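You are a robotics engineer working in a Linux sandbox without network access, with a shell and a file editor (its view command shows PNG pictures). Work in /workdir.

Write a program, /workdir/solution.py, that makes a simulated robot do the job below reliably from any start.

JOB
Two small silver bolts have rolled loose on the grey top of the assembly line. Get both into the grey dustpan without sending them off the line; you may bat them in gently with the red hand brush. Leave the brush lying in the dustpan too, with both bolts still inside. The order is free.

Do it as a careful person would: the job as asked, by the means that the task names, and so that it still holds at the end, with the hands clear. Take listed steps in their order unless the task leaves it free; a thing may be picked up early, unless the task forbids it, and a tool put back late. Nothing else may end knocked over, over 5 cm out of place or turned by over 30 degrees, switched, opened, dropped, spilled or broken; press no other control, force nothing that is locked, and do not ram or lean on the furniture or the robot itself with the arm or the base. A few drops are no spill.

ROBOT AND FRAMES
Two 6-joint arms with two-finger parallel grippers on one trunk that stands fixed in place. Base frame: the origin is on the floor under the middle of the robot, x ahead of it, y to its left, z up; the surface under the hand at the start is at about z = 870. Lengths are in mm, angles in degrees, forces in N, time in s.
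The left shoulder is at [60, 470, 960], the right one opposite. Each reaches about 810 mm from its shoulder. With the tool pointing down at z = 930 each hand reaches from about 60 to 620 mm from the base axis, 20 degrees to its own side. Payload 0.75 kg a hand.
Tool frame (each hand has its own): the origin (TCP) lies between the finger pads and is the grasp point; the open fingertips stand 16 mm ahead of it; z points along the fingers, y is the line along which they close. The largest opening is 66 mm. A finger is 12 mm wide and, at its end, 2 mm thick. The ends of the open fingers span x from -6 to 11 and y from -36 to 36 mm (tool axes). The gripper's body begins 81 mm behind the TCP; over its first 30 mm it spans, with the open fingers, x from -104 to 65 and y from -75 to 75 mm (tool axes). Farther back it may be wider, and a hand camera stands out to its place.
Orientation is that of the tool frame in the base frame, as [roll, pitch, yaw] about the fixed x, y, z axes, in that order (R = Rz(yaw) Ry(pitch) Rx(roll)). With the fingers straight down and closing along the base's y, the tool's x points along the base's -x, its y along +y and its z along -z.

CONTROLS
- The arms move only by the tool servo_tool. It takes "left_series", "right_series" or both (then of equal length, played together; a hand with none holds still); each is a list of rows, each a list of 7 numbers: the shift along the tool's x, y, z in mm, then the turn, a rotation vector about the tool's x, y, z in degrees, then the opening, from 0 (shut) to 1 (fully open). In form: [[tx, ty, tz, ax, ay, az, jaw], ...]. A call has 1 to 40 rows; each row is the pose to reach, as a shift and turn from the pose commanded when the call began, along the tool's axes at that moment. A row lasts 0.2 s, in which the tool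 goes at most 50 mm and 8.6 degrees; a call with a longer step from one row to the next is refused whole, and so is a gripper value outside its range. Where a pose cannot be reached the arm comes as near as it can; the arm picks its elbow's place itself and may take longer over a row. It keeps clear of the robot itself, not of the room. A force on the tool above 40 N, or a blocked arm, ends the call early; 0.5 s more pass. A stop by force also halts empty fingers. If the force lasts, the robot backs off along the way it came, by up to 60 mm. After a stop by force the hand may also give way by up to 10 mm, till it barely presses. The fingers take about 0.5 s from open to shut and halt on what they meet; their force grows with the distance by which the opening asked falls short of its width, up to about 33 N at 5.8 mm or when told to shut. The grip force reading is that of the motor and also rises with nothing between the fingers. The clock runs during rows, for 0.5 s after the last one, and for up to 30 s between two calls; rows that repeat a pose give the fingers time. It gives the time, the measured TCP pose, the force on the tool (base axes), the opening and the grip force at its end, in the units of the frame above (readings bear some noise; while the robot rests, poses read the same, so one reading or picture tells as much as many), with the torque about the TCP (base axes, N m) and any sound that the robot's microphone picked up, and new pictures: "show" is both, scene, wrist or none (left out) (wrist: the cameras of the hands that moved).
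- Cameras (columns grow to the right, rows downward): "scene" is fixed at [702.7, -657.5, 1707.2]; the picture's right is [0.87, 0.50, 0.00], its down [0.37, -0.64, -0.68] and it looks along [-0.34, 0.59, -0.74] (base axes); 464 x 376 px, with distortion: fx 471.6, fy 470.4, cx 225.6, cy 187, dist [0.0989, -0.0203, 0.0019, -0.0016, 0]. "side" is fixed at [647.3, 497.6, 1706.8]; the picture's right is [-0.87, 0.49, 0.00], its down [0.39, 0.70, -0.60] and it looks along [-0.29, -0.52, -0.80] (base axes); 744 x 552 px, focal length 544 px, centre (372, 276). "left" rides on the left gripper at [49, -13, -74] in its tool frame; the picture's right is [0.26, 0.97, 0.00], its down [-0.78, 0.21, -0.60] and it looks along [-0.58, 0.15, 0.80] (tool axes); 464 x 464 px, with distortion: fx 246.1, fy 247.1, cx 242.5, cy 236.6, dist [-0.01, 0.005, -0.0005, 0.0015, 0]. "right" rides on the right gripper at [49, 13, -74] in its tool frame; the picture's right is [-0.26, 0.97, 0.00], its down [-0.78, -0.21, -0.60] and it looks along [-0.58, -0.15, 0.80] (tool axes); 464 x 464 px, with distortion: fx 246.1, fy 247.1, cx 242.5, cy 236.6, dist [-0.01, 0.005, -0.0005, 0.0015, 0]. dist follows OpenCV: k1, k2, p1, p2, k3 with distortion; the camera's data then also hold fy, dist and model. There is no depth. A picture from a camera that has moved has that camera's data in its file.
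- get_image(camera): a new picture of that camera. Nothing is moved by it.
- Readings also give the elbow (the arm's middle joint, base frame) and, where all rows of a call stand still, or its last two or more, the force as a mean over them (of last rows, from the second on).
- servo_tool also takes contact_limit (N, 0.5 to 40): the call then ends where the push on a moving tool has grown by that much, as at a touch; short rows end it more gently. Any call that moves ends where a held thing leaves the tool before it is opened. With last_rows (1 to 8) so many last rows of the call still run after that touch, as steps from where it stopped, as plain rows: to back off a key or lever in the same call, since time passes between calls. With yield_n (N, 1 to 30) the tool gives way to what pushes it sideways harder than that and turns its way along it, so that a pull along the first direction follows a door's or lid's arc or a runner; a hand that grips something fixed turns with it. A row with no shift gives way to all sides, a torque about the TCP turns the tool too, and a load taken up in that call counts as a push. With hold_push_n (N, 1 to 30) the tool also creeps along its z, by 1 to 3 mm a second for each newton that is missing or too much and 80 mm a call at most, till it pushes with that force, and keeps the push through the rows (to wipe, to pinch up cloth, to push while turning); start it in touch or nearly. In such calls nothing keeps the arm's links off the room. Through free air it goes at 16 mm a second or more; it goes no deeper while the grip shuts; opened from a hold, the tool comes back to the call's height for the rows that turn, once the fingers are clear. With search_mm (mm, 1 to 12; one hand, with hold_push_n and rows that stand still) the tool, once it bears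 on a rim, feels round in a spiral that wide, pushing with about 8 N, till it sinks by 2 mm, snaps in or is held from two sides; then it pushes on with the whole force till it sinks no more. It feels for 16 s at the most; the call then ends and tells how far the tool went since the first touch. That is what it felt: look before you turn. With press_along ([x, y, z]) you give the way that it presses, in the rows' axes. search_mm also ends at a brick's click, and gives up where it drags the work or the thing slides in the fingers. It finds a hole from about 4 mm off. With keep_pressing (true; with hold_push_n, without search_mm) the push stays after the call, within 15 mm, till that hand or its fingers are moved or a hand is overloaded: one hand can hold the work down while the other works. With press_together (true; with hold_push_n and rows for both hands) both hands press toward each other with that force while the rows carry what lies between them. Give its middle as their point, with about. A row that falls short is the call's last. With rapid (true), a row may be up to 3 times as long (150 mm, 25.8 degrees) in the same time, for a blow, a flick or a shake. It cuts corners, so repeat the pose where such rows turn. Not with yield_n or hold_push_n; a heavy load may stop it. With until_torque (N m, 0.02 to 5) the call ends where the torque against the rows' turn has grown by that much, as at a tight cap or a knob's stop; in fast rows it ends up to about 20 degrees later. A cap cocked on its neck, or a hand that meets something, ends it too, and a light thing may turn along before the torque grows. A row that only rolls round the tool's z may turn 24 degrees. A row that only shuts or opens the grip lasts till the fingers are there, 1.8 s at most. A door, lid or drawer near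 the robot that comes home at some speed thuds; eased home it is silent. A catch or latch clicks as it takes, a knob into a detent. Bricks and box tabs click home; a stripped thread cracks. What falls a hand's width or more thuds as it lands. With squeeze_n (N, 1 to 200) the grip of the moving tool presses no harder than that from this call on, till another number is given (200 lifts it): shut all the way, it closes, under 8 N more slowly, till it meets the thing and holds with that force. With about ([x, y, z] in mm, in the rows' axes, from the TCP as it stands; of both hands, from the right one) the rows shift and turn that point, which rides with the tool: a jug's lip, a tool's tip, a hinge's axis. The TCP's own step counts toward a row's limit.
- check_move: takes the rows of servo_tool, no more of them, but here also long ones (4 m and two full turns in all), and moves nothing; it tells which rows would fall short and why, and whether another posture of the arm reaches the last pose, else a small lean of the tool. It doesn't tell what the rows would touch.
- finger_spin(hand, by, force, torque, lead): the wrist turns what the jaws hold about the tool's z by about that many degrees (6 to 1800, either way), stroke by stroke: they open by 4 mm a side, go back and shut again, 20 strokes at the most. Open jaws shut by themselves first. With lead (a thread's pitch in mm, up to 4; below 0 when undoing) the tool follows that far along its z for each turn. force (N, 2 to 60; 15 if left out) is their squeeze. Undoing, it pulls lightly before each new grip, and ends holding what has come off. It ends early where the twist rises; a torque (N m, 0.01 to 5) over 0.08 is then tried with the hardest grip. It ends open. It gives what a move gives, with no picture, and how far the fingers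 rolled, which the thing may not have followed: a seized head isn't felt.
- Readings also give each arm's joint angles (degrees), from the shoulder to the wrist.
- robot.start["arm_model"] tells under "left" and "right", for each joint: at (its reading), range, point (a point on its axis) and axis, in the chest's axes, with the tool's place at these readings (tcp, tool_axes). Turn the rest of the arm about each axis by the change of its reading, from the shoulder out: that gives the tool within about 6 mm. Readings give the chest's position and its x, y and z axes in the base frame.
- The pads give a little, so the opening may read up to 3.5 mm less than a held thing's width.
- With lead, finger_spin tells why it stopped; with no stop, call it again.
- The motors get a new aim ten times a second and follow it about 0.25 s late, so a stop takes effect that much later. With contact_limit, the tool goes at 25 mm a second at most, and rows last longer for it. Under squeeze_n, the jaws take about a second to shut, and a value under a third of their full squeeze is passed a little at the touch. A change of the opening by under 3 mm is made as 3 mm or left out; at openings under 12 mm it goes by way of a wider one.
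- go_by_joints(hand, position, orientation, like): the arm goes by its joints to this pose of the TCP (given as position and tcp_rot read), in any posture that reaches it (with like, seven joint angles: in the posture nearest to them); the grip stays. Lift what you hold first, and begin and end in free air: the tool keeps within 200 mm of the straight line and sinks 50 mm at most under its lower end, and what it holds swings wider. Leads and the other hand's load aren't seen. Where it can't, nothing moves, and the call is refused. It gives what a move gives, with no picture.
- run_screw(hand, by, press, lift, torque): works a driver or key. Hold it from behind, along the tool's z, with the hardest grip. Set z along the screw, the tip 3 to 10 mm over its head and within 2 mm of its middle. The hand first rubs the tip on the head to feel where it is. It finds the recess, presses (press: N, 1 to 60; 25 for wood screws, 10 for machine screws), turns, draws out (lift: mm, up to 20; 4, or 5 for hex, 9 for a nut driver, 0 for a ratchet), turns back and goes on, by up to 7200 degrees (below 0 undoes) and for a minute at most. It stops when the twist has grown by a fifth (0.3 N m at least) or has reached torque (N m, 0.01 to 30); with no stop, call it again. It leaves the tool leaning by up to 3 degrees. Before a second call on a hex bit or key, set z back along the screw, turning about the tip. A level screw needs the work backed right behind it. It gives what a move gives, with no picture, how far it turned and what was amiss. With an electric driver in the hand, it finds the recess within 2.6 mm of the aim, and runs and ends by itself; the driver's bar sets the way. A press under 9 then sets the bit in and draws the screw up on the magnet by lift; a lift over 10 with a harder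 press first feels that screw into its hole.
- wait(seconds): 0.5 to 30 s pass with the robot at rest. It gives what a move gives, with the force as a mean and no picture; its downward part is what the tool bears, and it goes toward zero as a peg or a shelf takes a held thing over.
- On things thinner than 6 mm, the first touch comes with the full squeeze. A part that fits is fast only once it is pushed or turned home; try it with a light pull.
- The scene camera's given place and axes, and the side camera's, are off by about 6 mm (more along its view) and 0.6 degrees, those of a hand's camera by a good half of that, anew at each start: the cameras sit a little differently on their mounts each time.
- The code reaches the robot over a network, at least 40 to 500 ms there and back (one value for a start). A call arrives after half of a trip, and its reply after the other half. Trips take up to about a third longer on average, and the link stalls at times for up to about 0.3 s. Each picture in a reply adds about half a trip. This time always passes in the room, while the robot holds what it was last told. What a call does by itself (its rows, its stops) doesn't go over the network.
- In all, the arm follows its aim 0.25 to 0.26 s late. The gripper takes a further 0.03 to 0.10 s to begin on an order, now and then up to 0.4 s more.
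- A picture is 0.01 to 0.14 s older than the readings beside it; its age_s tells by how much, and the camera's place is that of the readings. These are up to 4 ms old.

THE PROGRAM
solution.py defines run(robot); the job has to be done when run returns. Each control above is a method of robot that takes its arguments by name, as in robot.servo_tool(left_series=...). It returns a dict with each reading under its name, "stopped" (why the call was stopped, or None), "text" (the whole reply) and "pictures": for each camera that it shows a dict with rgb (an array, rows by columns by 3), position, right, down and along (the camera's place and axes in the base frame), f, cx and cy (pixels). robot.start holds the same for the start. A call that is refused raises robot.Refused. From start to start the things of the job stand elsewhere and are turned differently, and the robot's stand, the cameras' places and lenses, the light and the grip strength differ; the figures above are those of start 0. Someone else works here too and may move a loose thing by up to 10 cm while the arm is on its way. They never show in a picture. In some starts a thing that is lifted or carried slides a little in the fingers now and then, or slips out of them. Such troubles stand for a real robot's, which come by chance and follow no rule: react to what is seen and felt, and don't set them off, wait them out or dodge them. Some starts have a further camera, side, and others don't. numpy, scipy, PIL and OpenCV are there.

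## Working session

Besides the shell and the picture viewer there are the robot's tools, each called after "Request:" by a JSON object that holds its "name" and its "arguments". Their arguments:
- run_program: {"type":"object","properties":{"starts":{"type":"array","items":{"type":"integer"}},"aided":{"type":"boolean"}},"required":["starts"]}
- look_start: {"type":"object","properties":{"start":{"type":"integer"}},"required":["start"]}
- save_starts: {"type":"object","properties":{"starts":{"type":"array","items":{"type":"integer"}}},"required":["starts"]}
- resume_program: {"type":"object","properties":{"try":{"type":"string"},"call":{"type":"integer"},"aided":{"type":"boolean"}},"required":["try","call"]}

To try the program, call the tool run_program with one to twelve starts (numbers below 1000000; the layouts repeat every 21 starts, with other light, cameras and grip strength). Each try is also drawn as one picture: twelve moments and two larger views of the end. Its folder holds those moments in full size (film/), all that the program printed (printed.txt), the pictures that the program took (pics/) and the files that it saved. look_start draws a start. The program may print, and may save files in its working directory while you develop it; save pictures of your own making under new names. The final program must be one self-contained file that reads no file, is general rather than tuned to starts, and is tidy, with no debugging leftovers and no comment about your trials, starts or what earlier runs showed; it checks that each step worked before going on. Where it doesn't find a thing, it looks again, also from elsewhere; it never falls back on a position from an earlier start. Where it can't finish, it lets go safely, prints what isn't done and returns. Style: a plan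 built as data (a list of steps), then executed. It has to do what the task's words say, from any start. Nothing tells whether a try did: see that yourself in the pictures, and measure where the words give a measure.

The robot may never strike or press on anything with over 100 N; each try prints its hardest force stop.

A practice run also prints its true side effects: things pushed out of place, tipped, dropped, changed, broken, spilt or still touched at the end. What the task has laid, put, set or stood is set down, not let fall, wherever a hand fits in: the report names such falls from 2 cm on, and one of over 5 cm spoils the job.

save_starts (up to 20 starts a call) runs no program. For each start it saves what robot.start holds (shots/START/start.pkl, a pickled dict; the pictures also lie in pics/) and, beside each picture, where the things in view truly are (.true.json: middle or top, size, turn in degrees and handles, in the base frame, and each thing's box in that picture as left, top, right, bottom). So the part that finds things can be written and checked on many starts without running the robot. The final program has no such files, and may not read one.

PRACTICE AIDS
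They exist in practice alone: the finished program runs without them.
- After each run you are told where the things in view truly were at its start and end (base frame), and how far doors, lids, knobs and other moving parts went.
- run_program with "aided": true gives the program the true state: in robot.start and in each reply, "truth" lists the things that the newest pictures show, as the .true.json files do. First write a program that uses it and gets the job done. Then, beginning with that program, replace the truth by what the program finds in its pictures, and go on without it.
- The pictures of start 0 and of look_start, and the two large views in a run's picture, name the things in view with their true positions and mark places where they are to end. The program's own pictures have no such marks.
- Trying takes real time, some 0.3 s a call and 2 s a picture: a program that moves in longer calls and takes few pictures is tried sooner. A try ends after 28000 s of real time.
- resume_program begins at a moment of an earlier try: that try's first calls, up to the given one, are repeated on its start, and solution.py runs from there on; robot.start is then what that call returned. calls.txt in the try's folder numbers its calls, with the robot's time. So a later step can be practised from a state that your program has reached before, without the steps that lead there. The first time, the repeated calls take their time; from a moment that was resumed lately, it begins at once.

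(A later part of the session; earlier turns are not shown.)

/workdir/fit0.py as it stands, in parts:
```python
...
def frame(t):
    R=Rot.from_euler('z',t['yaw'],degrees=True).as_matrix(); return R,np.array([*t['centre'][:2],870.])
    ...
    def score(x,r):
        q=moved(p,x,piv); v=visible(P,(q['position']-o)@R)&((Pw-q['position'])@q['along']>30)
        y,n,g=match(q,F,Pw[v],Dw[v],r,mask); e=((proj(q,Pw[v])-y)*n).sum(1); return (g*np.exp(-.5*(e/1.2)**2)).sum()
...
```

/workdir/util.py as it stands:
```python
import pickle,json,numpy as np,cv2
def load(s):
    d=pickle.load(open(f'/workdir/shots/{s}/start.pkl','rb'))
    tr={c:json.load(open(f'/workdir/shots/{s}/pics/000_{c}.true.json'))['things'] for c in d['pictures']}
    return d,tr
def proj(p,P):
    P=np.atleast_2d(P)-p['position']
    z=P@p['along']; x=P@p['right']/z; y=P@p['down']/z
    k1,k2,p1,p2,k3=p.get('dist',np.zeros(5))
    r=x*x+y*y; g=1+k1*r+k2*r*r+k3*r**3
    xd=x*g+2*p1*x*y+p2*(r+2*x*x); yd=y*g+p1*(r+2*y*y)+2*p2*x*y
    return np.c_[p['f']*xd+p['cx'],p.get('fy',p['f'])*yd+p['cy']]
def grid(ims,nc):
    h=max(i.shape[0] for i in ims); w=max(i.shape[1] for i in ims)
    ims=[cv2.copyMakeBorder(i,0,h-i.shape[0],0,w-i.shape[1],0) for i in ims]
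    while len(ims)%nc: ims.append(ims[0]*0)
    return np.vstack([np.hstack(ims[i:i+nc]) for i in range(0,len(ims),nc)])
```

```bash
cd /workdir
cat > src/a_geom.py <<'E'
"""Put the two loose bolts, then the hand brush, into the dustpan.

Each arm first measures its own joint offsets by looking at the dustpan. The
left hand picks the bolts up and sets them on the pan's floor; the right hand
lays the brush beside them. Lengths are in mm, angles in degrees, and poses are
4 x 4 matrices in the base frame.
"""
import itertools
from collections import namedtuple

import cv2
import numpy as np
from scipy import ndimage
from scipy.optimize import least_squares, minimize
from scipy.spatial.transform import Rotation

TOP = 870.0     # height of the line's top
OPEN = 66.0     # widest opening of a gripper


class Setback(Exception):
    """A step did not work; it may be tried again after a new look."""


# ---------------------------------------------------------------- geometry

def shift(x=0.0, y=0.0, z=0.0):
    pose = np.eye(4)
    pose[:3, 3] = x, y, z
    return pose


def turn(axis, angle):
    i, j = {"x": (1, 2), "y": (2, 0), "z": (0, 1)}[axis]
    c, s = np.cos(np.radians(angle)), np.sin(np.radians(angle))
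    pose = np.eye(4)
    pose[i, i], pose[i, j], pose[j, i], pose[j, j] = c, -s, s, c
    return pose


def nudge(change):
    """The pose made of a shift and a rotation vector."""
    pose = shift(*change[:3])
    pose[:3, :3] = cv2.Rodrigues(np.radians(np.asarray(change[3:], float)))[0]
    return pose


def change_of(pose):
    """The shift and the rotation vector of a pose."""
    return np.r_[pose[:3, 3], Rotation.from_matrix(pose[:3, :3]).as_rotvec(degrees=True)]


def invert(pose):
    result = np.eye(4)
    result[:3, :3] = pose[:3, :3].T
    result[:3, 3] = -pose[:3, 3] @ pose[:3, :3]
    return result


def carry(pose, points):
    return np.asarray(points, float) @ pose[:3, :3].T + pose[:3, 3]


def on_top(x, y, yaw):
    return shift(x, y, TOP) @ turn("z", yaw)


def yaw_of(pose):
    return np.degrees(np.arctan2(pose[1, 0], pose[0, 0]))


def apart(first, second):
    """The level distance between two poses."""
    return np.linalg.norm(first[:2, 3] - second[:2, 3])


def wrap(angle, period=360.0):
    return (angle + period / 2) % period - period / 2


def hand_turn(heading, lean=0.0, roll=0.0):
    """Fingers down, closing across the heading, their tips leaning toward it."""
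    return turn("z", heading) @ turn("x", roll) @ turn("y", 180.0 - lean)


def box(xs, ys, zs):
    return np.array(list(itertools.product(xs, ys, zs)), float)


def ring(x, y_radius, z_radius, z, corners=10):
    angle = np.arange(corners) * 2 * np.pi / corners
    return np.c_[np.full(corners, x), y_radius * np.cos(angle), z + z_radius * np.sin(angle)]


def loft(*sections):
    """The convex parts between cross-sections that follow one another."""
    return [np.vstack(pair) for pair in zip(sections, sections[1:])]

E
cat > src/b_shapes.py <<'E'

# ------------------------------------------------------------------ shapes

# The dustpan's frame: origin under the middle of its floor, x toward the lip.
PAN_BACK, PAN_LIP, PAN_FRONT, PAN_SIDE = -84.0, 84.0, 129.7, 120.3
PAN_FLOOR, PAN_RIM = 3.0, 49.5
PAN_WALL_X, PAN_WALL_Z = (PAN_BACK, -32.0, 118.0), (PAN_RIM, PAN_RIM, 4.5)
PAN_HANDLE = loft(ring(PAN_BACK, 12, 12, 43), ring(-213, 11, 11, 53))
PAN_PARTS = PAN_HANDLE + [np.vstack([
    box((PAN_BACK, PAN_FRONT), (-PAN_SIDE, PAN_SIDE), (0,)),
    box(PAN_WALL_X[:2], (-PAN_SIDE, PAN_SIDE), (PAN_RIM,))])]


def pan_edges():
    """Points along the dustpan's edges, and the edges' directions."""
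    lines = [((PAN_FRONT, -PAN_SIDE, 1), (PAN_FRONT, PAN_SIDE, 1)),
             ((PAN_LIP, -117, 5), (PAN_LIP, 117, 5)),
             ((PAN_BACK, -PAN_SIDE, PAN_FLOOR), (PAN_BACK, PAN_SIDE, PAN_FLOOR))]
    for y in (-PAN_SIDE, PAN_SIDE):
        rim = [(x, y, z) for x, z in zip(PAN_WALL_X, PAN_WALL_Z)]
        foot = (PAN_BACK, y, PAN_FLOOR)
        lines += [(rim[0], rim[1]), (rim[1], rim[2]), (rim[0], (PAN_BACK, y / 6, PAN_RIM)),
                  (foot, rim[0]), (foot, (PAN_LIP, y, PAN_FLOOR))]
    points, directions = [], []
    for start, end in np.array(lines, float):
        length = np.linalg.norm(end - start)
        count = int(length / 13)
        points.append(start + np.outer((np.arange(count) + 0.5) / count, end - start))
        directions.append(np.tile((end - start) / length, (count, 1)))
    return np.vstack(points), np.vstack(directions)


PAN_EDGE_POINTS, PAN_EDGE_DIRECTIONS = pan_edges()

# The brush's frame: origin under its middle, x toward the head, bristles down.
BRUSH = dict(z0=48., z1=65., w=18., xa=-15., xt=100., xe=142., we=13., hz0=62., hz1=68., r0=11., r1=11., hx=5., he=-132.)


def brush_parts(b=BRUSH):
    return (loft(*(box((x,), (-y, y), (b['z0'], b['z1'])) for x, y in
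                   ((b['xa'], b['w']), (25, b['w']), (60, b['w']), (b['xt'], b['w']), (b['xe'], b['we']))))
            + loft(*(ring(x, r, r, np.interp(x, (-142, 5), (b['hz1'], b['hz0']))) for x, r in
                     ((b['hx'], b['r0']), (-30, b['r0']), (-65, (b['r0']+b['r1'])/2), (-100, b['r1']), (b['he'], b['r1']), (-142, 4)))))


BRUSH_RED = brush_parts()

# A bolt's frame: origin under its middle, x toward the head.
BOLT_PARTS = (loft(ring(-16, 4, 4, 4), ring(10, 4, 4, 5.6))
              + loft(ring(10, 7.2, 7.2, 6, 6), ring(16, 7.2, 7.2, 6.3, 6)))

FINGER = dict(a0=-2., a1=8., t0=0.3, t1=2.5, z=16., b0=-16., b1=31., tb=26.)


def finger_parts(opening, f=FINGER):
    """The two fingers in the tool's frame."""
    half = opening / 2
    return [np.vstack([box((f['a0'], f['a1']), (side * (half + f['t0']), side * (half + f['t1'])), (f['z'],)),
                       box((f['b0'], f['b1']), (side * half, side * (half + f['tb'])), (-55,))])
            for side in (-1, 1)]

E
cat > src/c_view.py <<'E'

# ---------------------------------------------------------------- pictures

class View:
    """A picture, its colour channels and the pose of its camera."""

    def __init__(self, picture):
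        self.pose = shift(*picture["position"])
        axes = np.column_stack([picture[name] for name in ("right", "down", "along")])
        self.pose[:3, :3] = Rotation.from_matrix(axes).as_matrix()
        self.focal = np.array([picture["f"], picture.get("fy", picture["f"])])
        self.centre = np.array([picture["cx"], picture["cy"]]) - 0.5
        self.lens = np.asarray(picture.get("dist", np.zeros(5)), float)
        colour = np.log(cv2.GaussianBlur(picture["rgb"].astype(np.float32), (0, 0), 0.7) + 10)
        self.grey = colour.mean(2)
        self.green = colour[..., 1] - (colour[..., 0] + colour[..., 2]) / 2
        self.red = colour[..., 0] - colour[..., 1]
        self.clear = np.ones(self.grey.shape, bool)     # not hidden by the fingers
        self.pivot = self.pose[:3, 3]                   # the point that the pose errs about
        self.doubt = np.array([2.0, 0.1, 0.1])          # likely error in height and in tilt

    def project(self, points):
        """Pixels of the points, and whether each lies in front of the camera."""
        local = (points - self.pose[:3, 3]) @ self.pose[:3, :3]
        x, y = (local[:, :2] / np.maximum(local[:, 2:], 5.0)).T
        k1, k2, p1, p2, k3 = self.lens
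        r = np.minimum(x * x + y * y, 2.0)
        gain = 1 + r * (k1 + r * (k2 + r * k3))
        bound = np.clip([x, y], -1.5, 1.5)
        skew = 2 * (p2 * bound[0] + p1 * bound[1])
        flat = np.stack([x * gain + bound[0] * skew + p2 * r, y * gain + bound[1] * skew + p1 * r], 1)
        return flat * self.focal + self.centre, local[:, 2] > 12

    def ground(self, pixels, height=0.0):
        """Where the pixels' rays come down to that height over the top."""
        matrix = np.array([[self.focal[0], 0, self.centre[0]], [0, self.focal[1], self.centre[1]], [0, 0, 1]])
        flat = cv2.undistortPoints(np.asarray(pixels, float).reshape(-1, 1, 2), matrix, self.lens)[:, 0]
        rays = np.c_[flat, np.ones(len(flat))] @ self.pose[:3, :3].T
        eye = self.pose[:3, 3]
        return eye + rays * (TOP + height - eye[2]) / np.minimum(rays[:, 2:], -1e-3)

    def sample(self, image, points):
        """The image's values at the points, and whether each point shows."""
        pixels, ahead = self.project(points.reshape(-1, 3))
        where = pixels[:, ::-1].T
        values = ndimage.map_coordinates(image.astype(np.float32), where, order=1, mode="nearest")
        shows = ahead & (ndimage.map_coordinates(self.clear.astype(np.uint8), where, order=0) > 0)
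        return values.reshape(points.shape[:-1]), shows.reshape(points.shape[:-1])

    def scale(self, point):
        """Pixels to a millimetre at the point."""
        return self.focal[0] / max((point - self.pose[:3, 3]) @ self.pose[:3, 2], 20.0)

    def outlines(self, parts, pose):
        pixels, ahead = self.project(carry(pose, np.vstack(parts)))
        ends = np.cumsum([len(part) for part in parts])
        return [cv2.convexHull(pixels[end - len(part):end].astype(np.float32))[:, 0]
                for part, end in zip(parts, ends) if ahead[end - len(part):end].mean() > 0.7]

    def silhouette(self, parts, pose, grow=0):
        mask = np.zeros(self.grey.shape, np.uint8)
        for outline in self.outlines(parts, pose):
            cv2.fillConvexPoly(mask, np.round(outline * 16).astype(np.int32), 1, shift=4)
        return cv2.dilate(mask, np.ones((2 * grow + 1,) * 2, np.uint8)) > 0

    def cover(self, evidence, parts, pose):
        """The sum of the evidence under a shape's silhouette, in fractions of pixels."""
        outlines = self.outlines(parts, pose)
        if not outlines:
            return 0.0
        corners = np.vstack(outlines)
        low = np.clip(np.floor(corners.min(0)), 0, evidence.shape[::-1]).astype(int)
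        high = np.clip(np.ceil(corners.max(0)) + 1, 0, evidence.shape[::-1]).astype(int)
        width, height = high - low
        if min(width, height) < 1:
            return 0.0
        fine = int(np.clip(300 / np.sqrt(width * height), 1, 8))
        mask = np.zeros((height * fine, width * fine), np.uint8)
        for outline in outlines:
            corners = ((outline - low + 0.5) * fine - 0.5) * 16
            cv2.fillConvexPoly(mask, np.round(corners).astype(np.int32), 255, shift=4)
        mask = cv2.resize(mask, (width, height), interpolation=cv2.INTER_AREA)
        return float((evidence[low[1]:high[1], low[0]:high[0]] * mask).sum()) / 255

    def erring(self, error):
        """How the world seems to move if the camera's height and tilt are off by the error."""
        return shift(*self.pivot) @ nudge([0, 0, error[0], error[1], error[2], 0]) @ shift(*-self.pivot)


def climb(score, steps, rounds=2):
    """The values near zero at which the score is greatest, and that score."""
    steps = np.asarray(steps, float)
    best = np.zeros(len(steps))
    for size in 0.5 ** np.arange(rounds):
        result = minimize(lambda x: -score(x * steps), best, method="Nelder-Mead", options=dict(
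            initial_simplex=np.vstack([best, best + size * np.eye(len(steps))]), xatol=0.03, fatol=np.inf))
        best = result.x
    return best * steps, -result.fun


def top_grid(step):
    """Points over the part of the top that the arms can work on."""
    x, y = np.meshgrid(np.arange(150, 1000, step), np.arange(-750, 750, step), indexing="ij")
    return np.stack([x, y, np.full(x.shape, TOP)], -1).astype(float)

E
cat > src/d_pan.py <<'E'

# ------------------------------------------------------ finding the dustpan

Sighting = namedtuple("Sighting", "pose score points pixels normals")


def lip_guesses(view, count=3):
    """Poses of the pan at which its dark lip would lie between two light strips."""
    step = 5.0
    grid = top_grid(step)
    grey, shows = view.sample(view.grey, grid)
    shows = shows.astype(np.float32)
    x, y = np.meshgrid(*[np.arange(-32, 33) * step] * 2, indexing="ij")

    def mean_over(kernel, share):
        kernel = kernel.astype(np.float32) / kernel.sum()
        weight = cv2.filter2D(shows, -1, kernel, borderType=cv2.BORDER_CONSTANT)
        total = cv2.filter2D(grey * shows, -1, kernel, borderType=cv2.BORDER_CONSTANT)
        return np.where(weight > share, total / np.maximum(weight, share), np.nan)

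    yaws = np.arange(0, 180, 7.5)
    scores = []
    for yaw in np.radians(yaws):
        u, v = x * np.cos(yaw) + y * np.sin(yaw), y * np.cos(yaw) - x * np.sin(yaw)
        contrasts = []
        for middle in (-72, 0, 72):
            band = abs(v - middle) < 36
            lip = mean_over(band & (abs(u) < 14), 0.5)
            sides = [mean_over(band & (abs(u - offset) < 12), 0.3) for offset in (-44, 44)]
            contrasts.append(np.minimum(np.minimum(*sides) - lip, 0.6))
        lip = mean_over((abs(v) < 108) & (abs(u) < 14), 0.3)
        ends = [mean_over((abs(v - end) < 14) & (abs(u) < 20), 0.3) - lip for end in (-142, 142)]
        scores.append(np.nan_to_num(contrasts, nan=0.1).sum(0)
                      + 0.7 * np.nan_to_num(np.minimum(ends, 0.5), nan=0.2).sum(0))
    scores = np.array(scores)
    best = scores.max(0)
    guesses = []
    for _ in range(count):
        cell = np.unravel_index(best.argmax(), best.shape)
        if best[cell] < 0.9:
            break
        yaw = yaws[scores[:, cell[0], cell[1]].argmax()]
        guesses += [on_top(*grid[cell][:2], yaw + flip) @ shift(-(PAN_LIP + PAN_FRONT) / 2) for flip in (0, 180)]
        best[np.linalg.norm(grid - grid[cell], axis=-1) < 70] = 0
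    return guesses


def pan_edges_in_sight(eye):
    """Which edge points the pan's own walls leave in sight from the eye (pan's frame)."""
    points, rays = PAN_EDGE_POINTS, eye - PAN_EDGE_POINTS
    hidden = np.zeros(len(points), bool)
    for axis, wall in ((0, PAN_BACK), (1, -PAN_SIDE), (1, PAN_SIDE)):
        share = (wall - points[:, axis]) / np.where(abs(rays[:, axis]) < 1e-6, 1e-6, rays[:, axis])
        x, y, z = (points + share[:, None] * rays).T
        hidden |= ((share > 1e-3) & (share < 1) & (x > PAN_BACK - 1) & (abs(y) < PAN_SIDE + 1)
                   & (z < np.interp(x, PAN_WALL_X, PAN_WALL_Z, right=0) - 1))
    return ~hidden


def match_pan_edges(view, channels, pose, radius):
    """For the pan's edge points in sight, the nearest strong edges of the picture."""
    chosen = pan_edges_in_sight(carry(invert(pose), view.pose[:3, 3]))
    chosen &= view.sample(view.grey, carry(pose, PAN_EDGE_POINTS))[1]
    points = PAN_EDGE_POINTS[chosen]
    pixels = view.project(carry(pose, points))[0]
    along = view.project(carry(pose, points + 5 * PAN_EDGE_DIRECTIONS[chosen]))[0] - pixels
    normals = along[:, ::-1] * (-1, 1) / np.maximum(np.linalg.norm(along, axis=1, keepdims=True), 1e-6)
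    offsets = np.arange(-radius - 1, radius + 1.1, 0.5)
    probes = (pixels[:, None, None] + normals[:, None, None] * offsets[:, None, None]
              + along[:, None, None] * np.linspace(-1.2, 1.2, 5)[:, None])
    where = [probes[..., 1], probes[..., 0]]
    strength = np.sqrt(sum(
        np.gradient(ndimage.map_coordinates(channel, where, order=1, mode="nearest").mean(2), axis=1) ** 2
        for channel in channels))
    strength *= ndimage.map_coordinates(view.clear.astype(np.uint8), where, order=0).min(2)
    strength = np.minimum(strength, 0.03 + 0.1 * strength)
    best = (strength * np.exp(-0.5 * (offsets / radius) ** 2)).argmax(1)
    found = strength[np.arange(len(points)), best] > 0.008
    return points, pixels + normals * offsets[best, None], normals, found


def edge_errors(view, pose, points, pixels, normals):
    return ((view.project(carry(pose, points))[0] - pixels) * normals).sum(1)


def fit_pan(view, guess):
    """Fit the pan's edges, allowing for an error in the camera's height and tilt."""
    channels = view.grey, 4 * cv2.GaussianBlur(view.green, (0, 0), 1.0)
    scale = min(view.scale(guess[:3, 3]), 1.0)
    spread = np.r_[40, 40, 12, view.doubt]

    def flat(x):
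        return guess @ shift(x[0], x[1]) @ turn("z", x[2])

    def seen(x):
        return view.erring(x[3:]) @ flat(x)

    x = np.zeros(6)
    for radius in np.maximum(np.array([20, 13, 8, 5, 3, 2]) * scale, 2):
        *matches, found = match_pan_edges(view, channels, seen(x), radius)
        if found.sum() < 20:
            return Sighting(guess, 0.0, *matches)
        matches = [values[found] for values in matches]
        x = least_squares(lambda x: np.r_[edge_errors(view, seen(x), *matches) / (radius / 4 + 0.3), x / spread],
                          x, loss="cauchy", max_nfev=6).x
    *matches, found = match_pan_edges(view, channels, seen(x), 4)
    good = found & (abs(edge_errors(view, seen(x), *matches)) < 1.5)
    return Sighting(flat(x), good.sum() / (len(good) + 15), *(values[good] for values in matches))


def find_pan(view, expected=None):
    """The best sighting of the dustpan in a picture, or None."""
    sightings = [] if expected is None else [fit_pan(view, expected)]
    if not sightings or sightings[0].score < 0.72:
        sightings += [fit_pan(view, guess) for guess in lip_guesses(view)]
    best = max(sightings, key=lambda sighting: sighting.score, default=None)
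    return best if best and best.score > 0.55 else None

E
cat > lib.py <<'E'
import glob,pickle,json,time,sys
for f in sorted(glob.glob('/workdir/src/[a-n]_*.py')): exec(compile(open(f).read(),f,'exec'))
from util import load,grid
np.set_printoptions(suppress=True,precision=1,linewidth=170)
def tpose(t):
    T=on_top(*t['centre'][:2],t['yaw'])
    return T@shift(41.8) if t['name']=='dustpan' else T
def named(th,n): return [t for t in th if t['name']==n]
def err(T,G): return np.r_[T[:2,3]-G[:2,3],wrap(yaw_of(T)-yaw_of(G))]
def pic(view):
    r=view.red; g=view.green; m=view.grey
    # invert channels
    G=m+2*g/3; R=G+r; B=3*m-G-R
    return np.clip(np.exp(np.dstack([B,G,R]))-10,0,255).astype(np.uint8)
def drawparts(im,view,parts,pose,col=(0,0,255),k=1):
    for o in view.outlines(parts,pose): cv2.polylines(im,[np.round(((o+.5)*k-.5)*16).astype(np.int32)],True,col,1,cv2.LINE_AA,4)
E
cat > t10.py <<'E'
from lib import *
E=[]
for s in range(40):
    d,tr=load(s); G=tpose(named(tr['scene'],'dustpan')[0])
    for c in('scene','side'):
        t=time.time(); v=View(d['pictures'][c]); ss=sorted([fit_pan(v,g) for g in lip_guesses(v)],key=lambda s:-s.score)
        e=err(ss[0].pose,G) if ss else np.full(3,999); E.append(e)
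        oth=[round(x.score,2) for x in ss if np.abs(err(x.pose,G)).max()>35]
        if not ss or ss[0].score<.72 or np.abs(e).max()>20 or (oth and max(oth)>.5): print(s,c,e,ss and round(ss[0].score,2),oth,round(time.time()-t,1))
print(np.sqrt(np.median(np.square(E),0)),time.time()-t)
E
python3 t10.py
```

```text
0 side [ 2.9 -3.8  0.5] 0.85 [np.float64(0.55), np.float64(0.52), np.float64(0.36), np.float64(0.33), np.float64(0.26)] 2.0
3 side [-2.2  0.6  0.5] 0.86 [np.float64(0.73), np.float64(0.44), np.float64(0.43), np.float64(0.24), np.float64(0.22)] 2.1
4 side [-3.4 12.4 -0.3] 0.86 [np.float64(0.51), np.float64(0.44), np.float64(0.42), np.float64(0.38), np.float64(0.36)] 2.1
7 scene [-7.  -3.8 -0.4] 0.84 [np.float64(0.59), np.float64(0.46), np.float64(0.43), np.float64(0.31), np.float64(0.29)] 2.1
8 side [ -2.1  43.1 179.8] 0.53 [np.float64(0.53), np.float64(0.36), np.float64(0.35), np.float64(0.34), np.float64(0.31), np.float64(0.28)] 2.1
9 side [  9.4 -14.8  -0.2] 0.8 [np.float64(0.61), np.float64(0.42), np.float64(0.39), np.float64(0.29), np.float64(0.29)] 2.1
10 scene [ 5.8 16.6  0.1] 0.8 [np.float64(0.64), np.float64(0.38), np.float64(0.36), np.float64(0.33), np.float64(0.31)] 2.1
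12 scene [ -4.7 -20.9  -0. ] 0.81 [np.float64(0.45), np.float64(0.41), np.float64(0.38), np.float64(0.36), np.float64(0.32)] 2.0
12 side [ 3.6  6.5 -0.2] 0.75 [np.float64(0.52), np.float64(0.5), np.float64(0.4), np.float64(0.32), np.float64(0.3)] 2.0
14 scene [ 8.9 22.4  0.1] 0.81 [np.float64(0.46), np.float64(0.32), np.float64(0.31), np.float64(0.29), np.float64(0.27)] 2.0
15 scene [2.4 2.2 0.6] 0.84 [np.float64(0.55), np.float64(0.49), np.float64(0.32), np.float64(0.27), np.float64(0.24)] 1.9
16 scene [-2.5 -6.4 -0.5] 0.88 [np.float64(0.53), np.float64(0.45), np.float64(0.41), np.float64(0.38), np.float64(0.34)] 1.9
16 side [-9.9 -7.4  0.4] 0.78 [np.float64(0.63), np.float64(0.44), np.float64(0.39), np.float64(0.26), np.float64(0.25)] 2.0
17 scene [21.3 14.5  0.4] 0.88 [np.float64(0.49), np.float64(0.4), np.float64(0.38), np.float64(0.37), np.float64(0.35)] 2.0
18 scene [ 3.1 10.7  0.8] 0.83 [np.float64(0.68), np.float64(0.48), np.float64(0.31), np.float64(0.31), np.float64(0.27)] 2.0
19 scene [ 9.4 12.7 -0.4] 0.85 [np.float64(0.52), np.float64(0.51), np.float64(0.49), np.float64(0.37), np.float64(0.28)] 2.0
20 side [ -5.3 -11.1   0.1] 0.86 [np.float64(0.52), np.float64(0.52), np.float64(0.45), np.float64(0.33), np.float64(0.24)] 2.0
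21 scene [-4.7 -7.4  0.6] 0.81 [np.float64(0.66), np.float64(0.64), np.float64(0.34), np.float64(0.32), np.float64(0.21)] 2.0
21 side [  1.2 -32.8   0.5] 0.84 [np.float64(0.46), np.float64(0.3), np.float64(0.28), np.float64(0.22), np.float64(0.2)] 2.1
22 scene [-3.   2.8 -0.8] 0.86 [np.float64(0.51), np.float64(0.45), np.float64(0.36), np.float64(0.2)] 2.0
23 scene [-26.  -16.1   0.3] 0.79 [np.float64(0.51), np.float64(0.49), np.float64(0.43), np.float64(0.42), np.float64(0.29)] 2.0
24 scene [-8.4  9.5 -0.3] 0.83 [np.float64(0.58), np.float64(0.51), np.float64(0.42), np.float64(0.38), np.float64(0.36)] 2.1
26 side [5.2 9.2 0.1] 0.74 [np.float64(0.71), np.float64(0.49), np.float64(0.39), np.float64(0.38), np.float64(0.35)] 2.1
27 scene [-3.3  3.8  0.4] 0.85 [np.float64(0.59), np.float64(0.56), np.float64(0.52), np.float64(0.52), np.float64(0.45)] 2.1
27 side [ -4.7 -11.8  -0.3] 0.79 [np.float64(0.51), np.float64(0.5), np.float64(0.49), np.float64(0.41), np.float64(0.3)] 2.2
28 scene [  56.6 -159.7   50.9] 0.45 [np.float64(0.45), np.float64(0.45), np.float64(0.43), np.float64(0.43), np.float64(0.37), np.float64(0.34)] 2.1
29 side [ 79.8 -23.7 177.2] 0.67 [np.float64(0.67), np.float64(0.52), np.float64(0.4), np.float64(0.36), np.float64(0.33), np.float64(0.3)] 2.1
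30 side [ 10.9 -10.4  -0. ] 0.83 [np.float64(0.61), np.float64(0.42), np.float64(0.37), np.float64(0.35), np.float64(0.27)] 2.1
31 scene [-27.2  -4.7   1.5] 0.58 [np.float64(0.42), np.float64(0.36), np.float64(0.24), np.float64(0.2), np.float64(0.17)] 2.1
31 side [-1.9  3.5  0.5] 0.81 [np.float64(0.61), np.float64(0.51), np.float64(0.44), np.float64(0.42), np.float64(0.25)] 2.1
32 scene [ 8.1 11.4  0.3] 0.77 [np.float64(0.55), np.float64(0.55), np.float64(0.42), np.float64(0.39), np.float64(0.38)] 2.1
32 side [-4.3  4.   0.1] 0.81 [np.float64(0.57), np.float64(0.5), np.float64(0.41), np.float64(0.37), np.float64(0.32)] 2.2
33 scene [13.7 -1.   0.4] 0.79 [np.float64(0.52), np.float64(0.51), np.float64(0.43), np.float64(0.36), np.float64(0.31)] 2.1
33 side [ 3.8 -9.8 -0.4] 0.63 [np.float64(0.46), np.float64(0.4), np.float64(0.39), np.float64(0.39), np.float64(0.31)] 2.1
34 scene [6.3 7.9 0.5] 0.85 [np.float64(0.51), np.float64(0.4), np.float64(0.38), np.float64(0.34), np.float64(0.33)] 2.1
35 scene [-15.3  14.7   0.6] 0.85 [np.float64(0.68), np.float64(0.55), np.float64(0.5), np.float64(0.47), np.float64(0.34)] 2.0
36 side [21.   0.5  0.3] 0.84 [np.float64(0.37), np.float64(0.3), np.float64(0.3), np.float64(0.25), np.float64(0.21)] 2.3
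37 scene [-266.2 -120.7 -179. ] 0.41 [np.float64(0.41), np.float64(0.35), np.float64(0.34), np.float64(0.3), np.float64(0.24), np.float64(0.19)] 2.2
39 scene [22.9 14.  -1. ] 0.63 [np.float64(0.45), np.float64(0.42), np.float64(0.4), np.float64(0.4), np.float64(0.14)] 2.2
[5.2 8.7 0.3] 2.1818623542785645
```

```bash
cd /workdir && ls -la . src && cat src/a_geom.py src/b_shapes.py
```

```text
.:
total 58208
drwxr-xr-x  8 agent agent     4096 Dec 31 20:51 .
drwxr-xr-x 22 root  root      4096 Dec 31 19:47 ..
-rw-r--r--  1 agent agent     5144 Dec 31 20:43 fit0.py
-rw-r--r--  1 agent agent     1491 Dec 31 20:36 fit1.py
-rw-r--r--  1 agent agent      817 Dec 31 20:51 lib.py
-rw-r--r--  1 agent agent      541 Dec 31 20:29 mont.py
-rw-r--r--  1 agent agent 12927957 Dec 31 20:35 obs0.pkl
-rw-r--r--  1 agent agent 46557593 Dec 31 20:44 obs1.pkl
drwxr-xr-x  2 agent agent     4096 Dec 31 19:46 pics
drwxr-xr-x  7 agent agent     4096 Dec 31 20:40 runs
drwxr-xr-x 42 agent agent     4096 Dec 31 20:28 shots
-rw-r--r--  1 agent agent     4791 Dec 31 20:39 solution.py
drwxr-xr-x  2 agent agent     4096 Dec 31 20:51 src
drwxr-xr-x  3 agent agent     4096 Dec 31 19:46 start0
-rw-r--r--  1 agent agent      482 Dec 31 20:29 summ.py
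-rw-r--r--  1 agent agent      828 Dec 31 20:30 t1.py
-rw-r--r--  1 agent agent      606 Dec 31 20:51 t10.py
-rw-r--r--  1 agent agent      509 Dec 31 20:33 t2.py
-rw-r--r--  1 agent agent     1210 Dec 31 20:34 t3.py
-rw-r--r--  1 agent agent     1188 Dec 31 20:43 t4.py
-rw-r--r--  1 agent agent     2110 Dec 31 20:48 t5.py
-rw-r--r--  1 agent agent     1326 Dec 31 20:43 t6.py
-rw-r--r--  1 agent agent     1048 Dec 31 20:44 t7.py
-rw-r--r--  1 agent agent      704 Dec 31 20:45 t8.py
-rw-r--r--  1 agent agent     2084 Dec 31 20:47 t9.py
-rw-r--r--  1 agent agent      834 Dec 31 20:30 util.py
drwxr-xr-x  2 agent agent     4096 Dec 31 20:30 v

src:
total 44
drwxr-xr-x 2 agent agent 4096 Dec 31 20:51 .
drwxr-xr-x 8 agent agent 4096 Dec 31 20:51 ..
-rw-r--r-- 1 agent agent 2790 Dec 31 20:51 a_geom.py
-rw-r--r-- 1 agent agent 2871 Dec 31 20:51 b_shapes.py
-rw-r--r-- 1 agent agent 5602 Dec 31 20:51 c_view.py
-rw-r--r-- 1 agent agent 5742 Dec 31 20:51 d_pan.py
-rw-r--r-- 1 agent agent 1686 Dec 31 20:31 x1.py
-rw-r--r-- 1 agent agent 2060 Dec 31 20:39 x2.py
-rw-r--r-- 1 agent agent 2731 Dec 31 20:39 xbase.py
"""Put the two loose bolts, then the hand brush, into the dustpan.

Each arm first measures its own joint offsets by looking at the dustpan. The
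left hand picks the bolts up and sets them on the pan's floor; the right hand
lays the brush beside them. Lengths are in mm, angles in degrees, and poses are
4 x 4 matrices in the base frame.
"""
import itertools
from collections import namedtuple

import cv2
import numpy as np
from scipy import ndimage
from scipy.optimize import least_squares, minimize
from scipy.spatial.transform import Rotation

TOP = 870.0     # height of the line's top
OPEN = 66.0     # widest opening of a gripper


class Setback(Exception):
    """A step did not work; it may be tried again after a new look."""


# ---------------------------------------------------------------- geometry

def shift(x=0.0, y=0.0, z=0.0):
    pose = np.eye(4)
    pose[:3, 3] = x, y, z
    return pose


def turn(axis, angle):
    i, j = {"x": (1, 2), "y": (2, 0), "z": (0, 1)}[axis]
    c, s = np.cos(np.radians(angle)), np.sin(np.radians(angle))
    pose = np.eye(4)
    pose[i, i], pose[i, j], pose[j, i], pose[j, j] = c, -s, s, c
    return pose


def nudge(change):
    """The pose made of a shift and a rotation vector."""
    pose = shift(*change[:3])
    pose[:3, :3] = cv2.Rodrigues(np.radians(np.asarray(change[3:], float)))[0]
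    return pose


def change_of(pose):
    """The shift and the rotation vector of a pose."""
    return np.r_[pose[:3, 3], Rotation.from_matrix(pose[:3, :3]).as_rotvec(degrees=True)]


def invert(pose):
    result = np.eye(4)
    result[:3, :3] = pose[:3, :3].T
    result[:3, 3] = -pose[:3, 3] @ pose[:3, :3]
    return result


def carry(pose, points):
    return np.asarray(points, float) @ pose[:3, :3].T + pose[:3, 3]


def on_top(x, y, yaw):
    return shift(x, y, TOP) @ turn("z", yaw)


def yaw_of(pose):
    return np.degrees(np.arctan2(pose[1, 0], pose[0, 0]))


def apart(first, second):
    """The level distance between two poses."""
    return np.linalg.norm(first[:2, 3] - second[:2, 3])


def wrap(angle, period=360.0):
    return (angle + period / 2) % period - period / 2


def hand_turn(heading, lean=0.0, roll=0.0):
    """Fingers down, closing across the heading, their tips leaning toward it."""
    return turn("z", heading) @ turn("x", roll) @ turn("y", 180.0 - lean)


def box(xs, ys, zs):
    return np.array(list(itertools.product(xs, ys, zs)), float)


def ring(x, y_radius, z_radius, z, corners=10):
    angle = np.arange(corners) * 2 * np.pi / corners
    return np.c_[np.full(corners, x), y_radius * np.cos(angle), z + z_radius * np.sin(angle)]


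def loft(*sections):
    """The convex parts between cross-sections that follow one another."""
    return [np.vstack(pair) for pair in zip(sections, sections[1:])]


# ------------------------------------------------------------------ shapes

# The dustpan's frame: origin under the middle of its floor, x toward the lip.
PAN_BACK, PAN_LIP, PAN_FRONT, PAN_SIDE = -84.0, 84.0, 129.7, 120.3
PAN_FLOOR, PAN_RIM = 3.0, 49.5
PAN_WALL_X, PAN_WALL_Z = (PAN_BACK, -32.0, 118.0), (PAN_RIM, PAN_RIM, 4.5)
PAN_HANDLE = loft(ring(PAN_BACK, 12, 12, 43), ring(-213, 11, 11, 53))
PAN_PARTS = PAN_HANDLE + [np.vstack([
    box((PAN_BACK, PAN_FRONT), (-PAN_SIDE, PAN_SIDE), (0,)),
    box(PAN_WALL_X[:2], (-PAN_SIDE, PAN_SIDE), (PAN_RIM,))])]


def pan_edges():
    """Points along the dustpan's edges, and the edges' directions."""
    lines = [((PAN_FRONT, -PAN_SIDE, 1), (PAN_FRONT, PAN_SIDE, 1)),
             ((PAN_LIP, -117, 5), (PAN_LIP, 117, 5)),
             ((PAN_BACK, -PAN_SIDE, PAN_FLOOR), (PAN_BACK, PAN_SIDE, PAN_FLOOR))]
    for y in (-PAN_SIDE, PAN_SIDE):
        rim = [(x, y, z) for x, z in zip(PAN_WALL_X, PAN_WALL_Z)]
        foot = (PAN_BACK, y, PAN_FLOOR)
        lines += [(rim[0], rim[1]), (rim[1], rim[2]), (rim[0], (PAN_BACK, y / 6, PAN_RIM)),
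                  (foot, rim[0]), (foot, (PAN_LIP, y, PAN_FLOOR))]
    points, directions = [], []
    for start, end in np.array(lines, float):
        length = np.linalg.norm(end - start)
        count = int(length / 13)
        points.append(start + np.outer((np.arange(count) + 0.5) / count, end - start))
        directions.append(np.tile((end - start) / length, (count, 1)))
    return np.vstack(points), np.vstack(directions)


PAN_EDGE_POINTS, PAN_EDGE_DIRECTIONS = pan_edges()

# The brush's frame: origin under its middle, x toward the head, bristles down.
BRUSH = dict(z0=48., z1=65., w=18., xa=-15., xt=100., xe=142., we=13., hz0=62., hz1=68., r0=11., r1=11., hx=5., he=-132.)


def brush_parts(b=BRUSH):
    return (loft(*(box((x,), (-y, y), (b['z0'], b['z1'])) for x, y in
                   ((b['xa'], b['w']), (25, b['w']), (60, b['w']), (b['xt'], b['w']), (b['xe'], b['we']))))
            + loft(*(ring(x, r, r, np.interp(x, (-142, 5), (b['hz1'], b['hz0']))) for x, r in
                     ((b['hx'], b['r0']), (-30, b['r0']), (-65, (b['r0']+b['r1'])/2), (-100, b['r1']), (b['he'], b['r1']), (-142, 4)))))


BRUSH_RED = brush_parts()

# A bolt's frame: origin under its middle, x toward the head.
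BOLT_PARTS = (loft(ring(-16, 4, 4, 4), ring(10, 4, 4, 5.6))
              + loft(ring(10, 7.2, 7.2, 6, 6), ring(16, 7.2, 7.2, 6.3, 6)))

FINGER = dict(a0=-2., a1=8., t0=0.3, t1=2.5, z=16., b0=-16., b1=31., tb=26.)


def finger_parts(opening, f=FINGER):
    """The two fingers in the tool's frame."""
    half = opening / 2
    return [np.vstack([box((f['a0'], f['a1']), (side * (half + f['t0']), side * (half + f['t1'])), (f['z'],)),
                       box((f['b0'], f['b1']), (side * half, side * (half + f['tb'])), (-55,))])
            for side in (-1, 1)]
```

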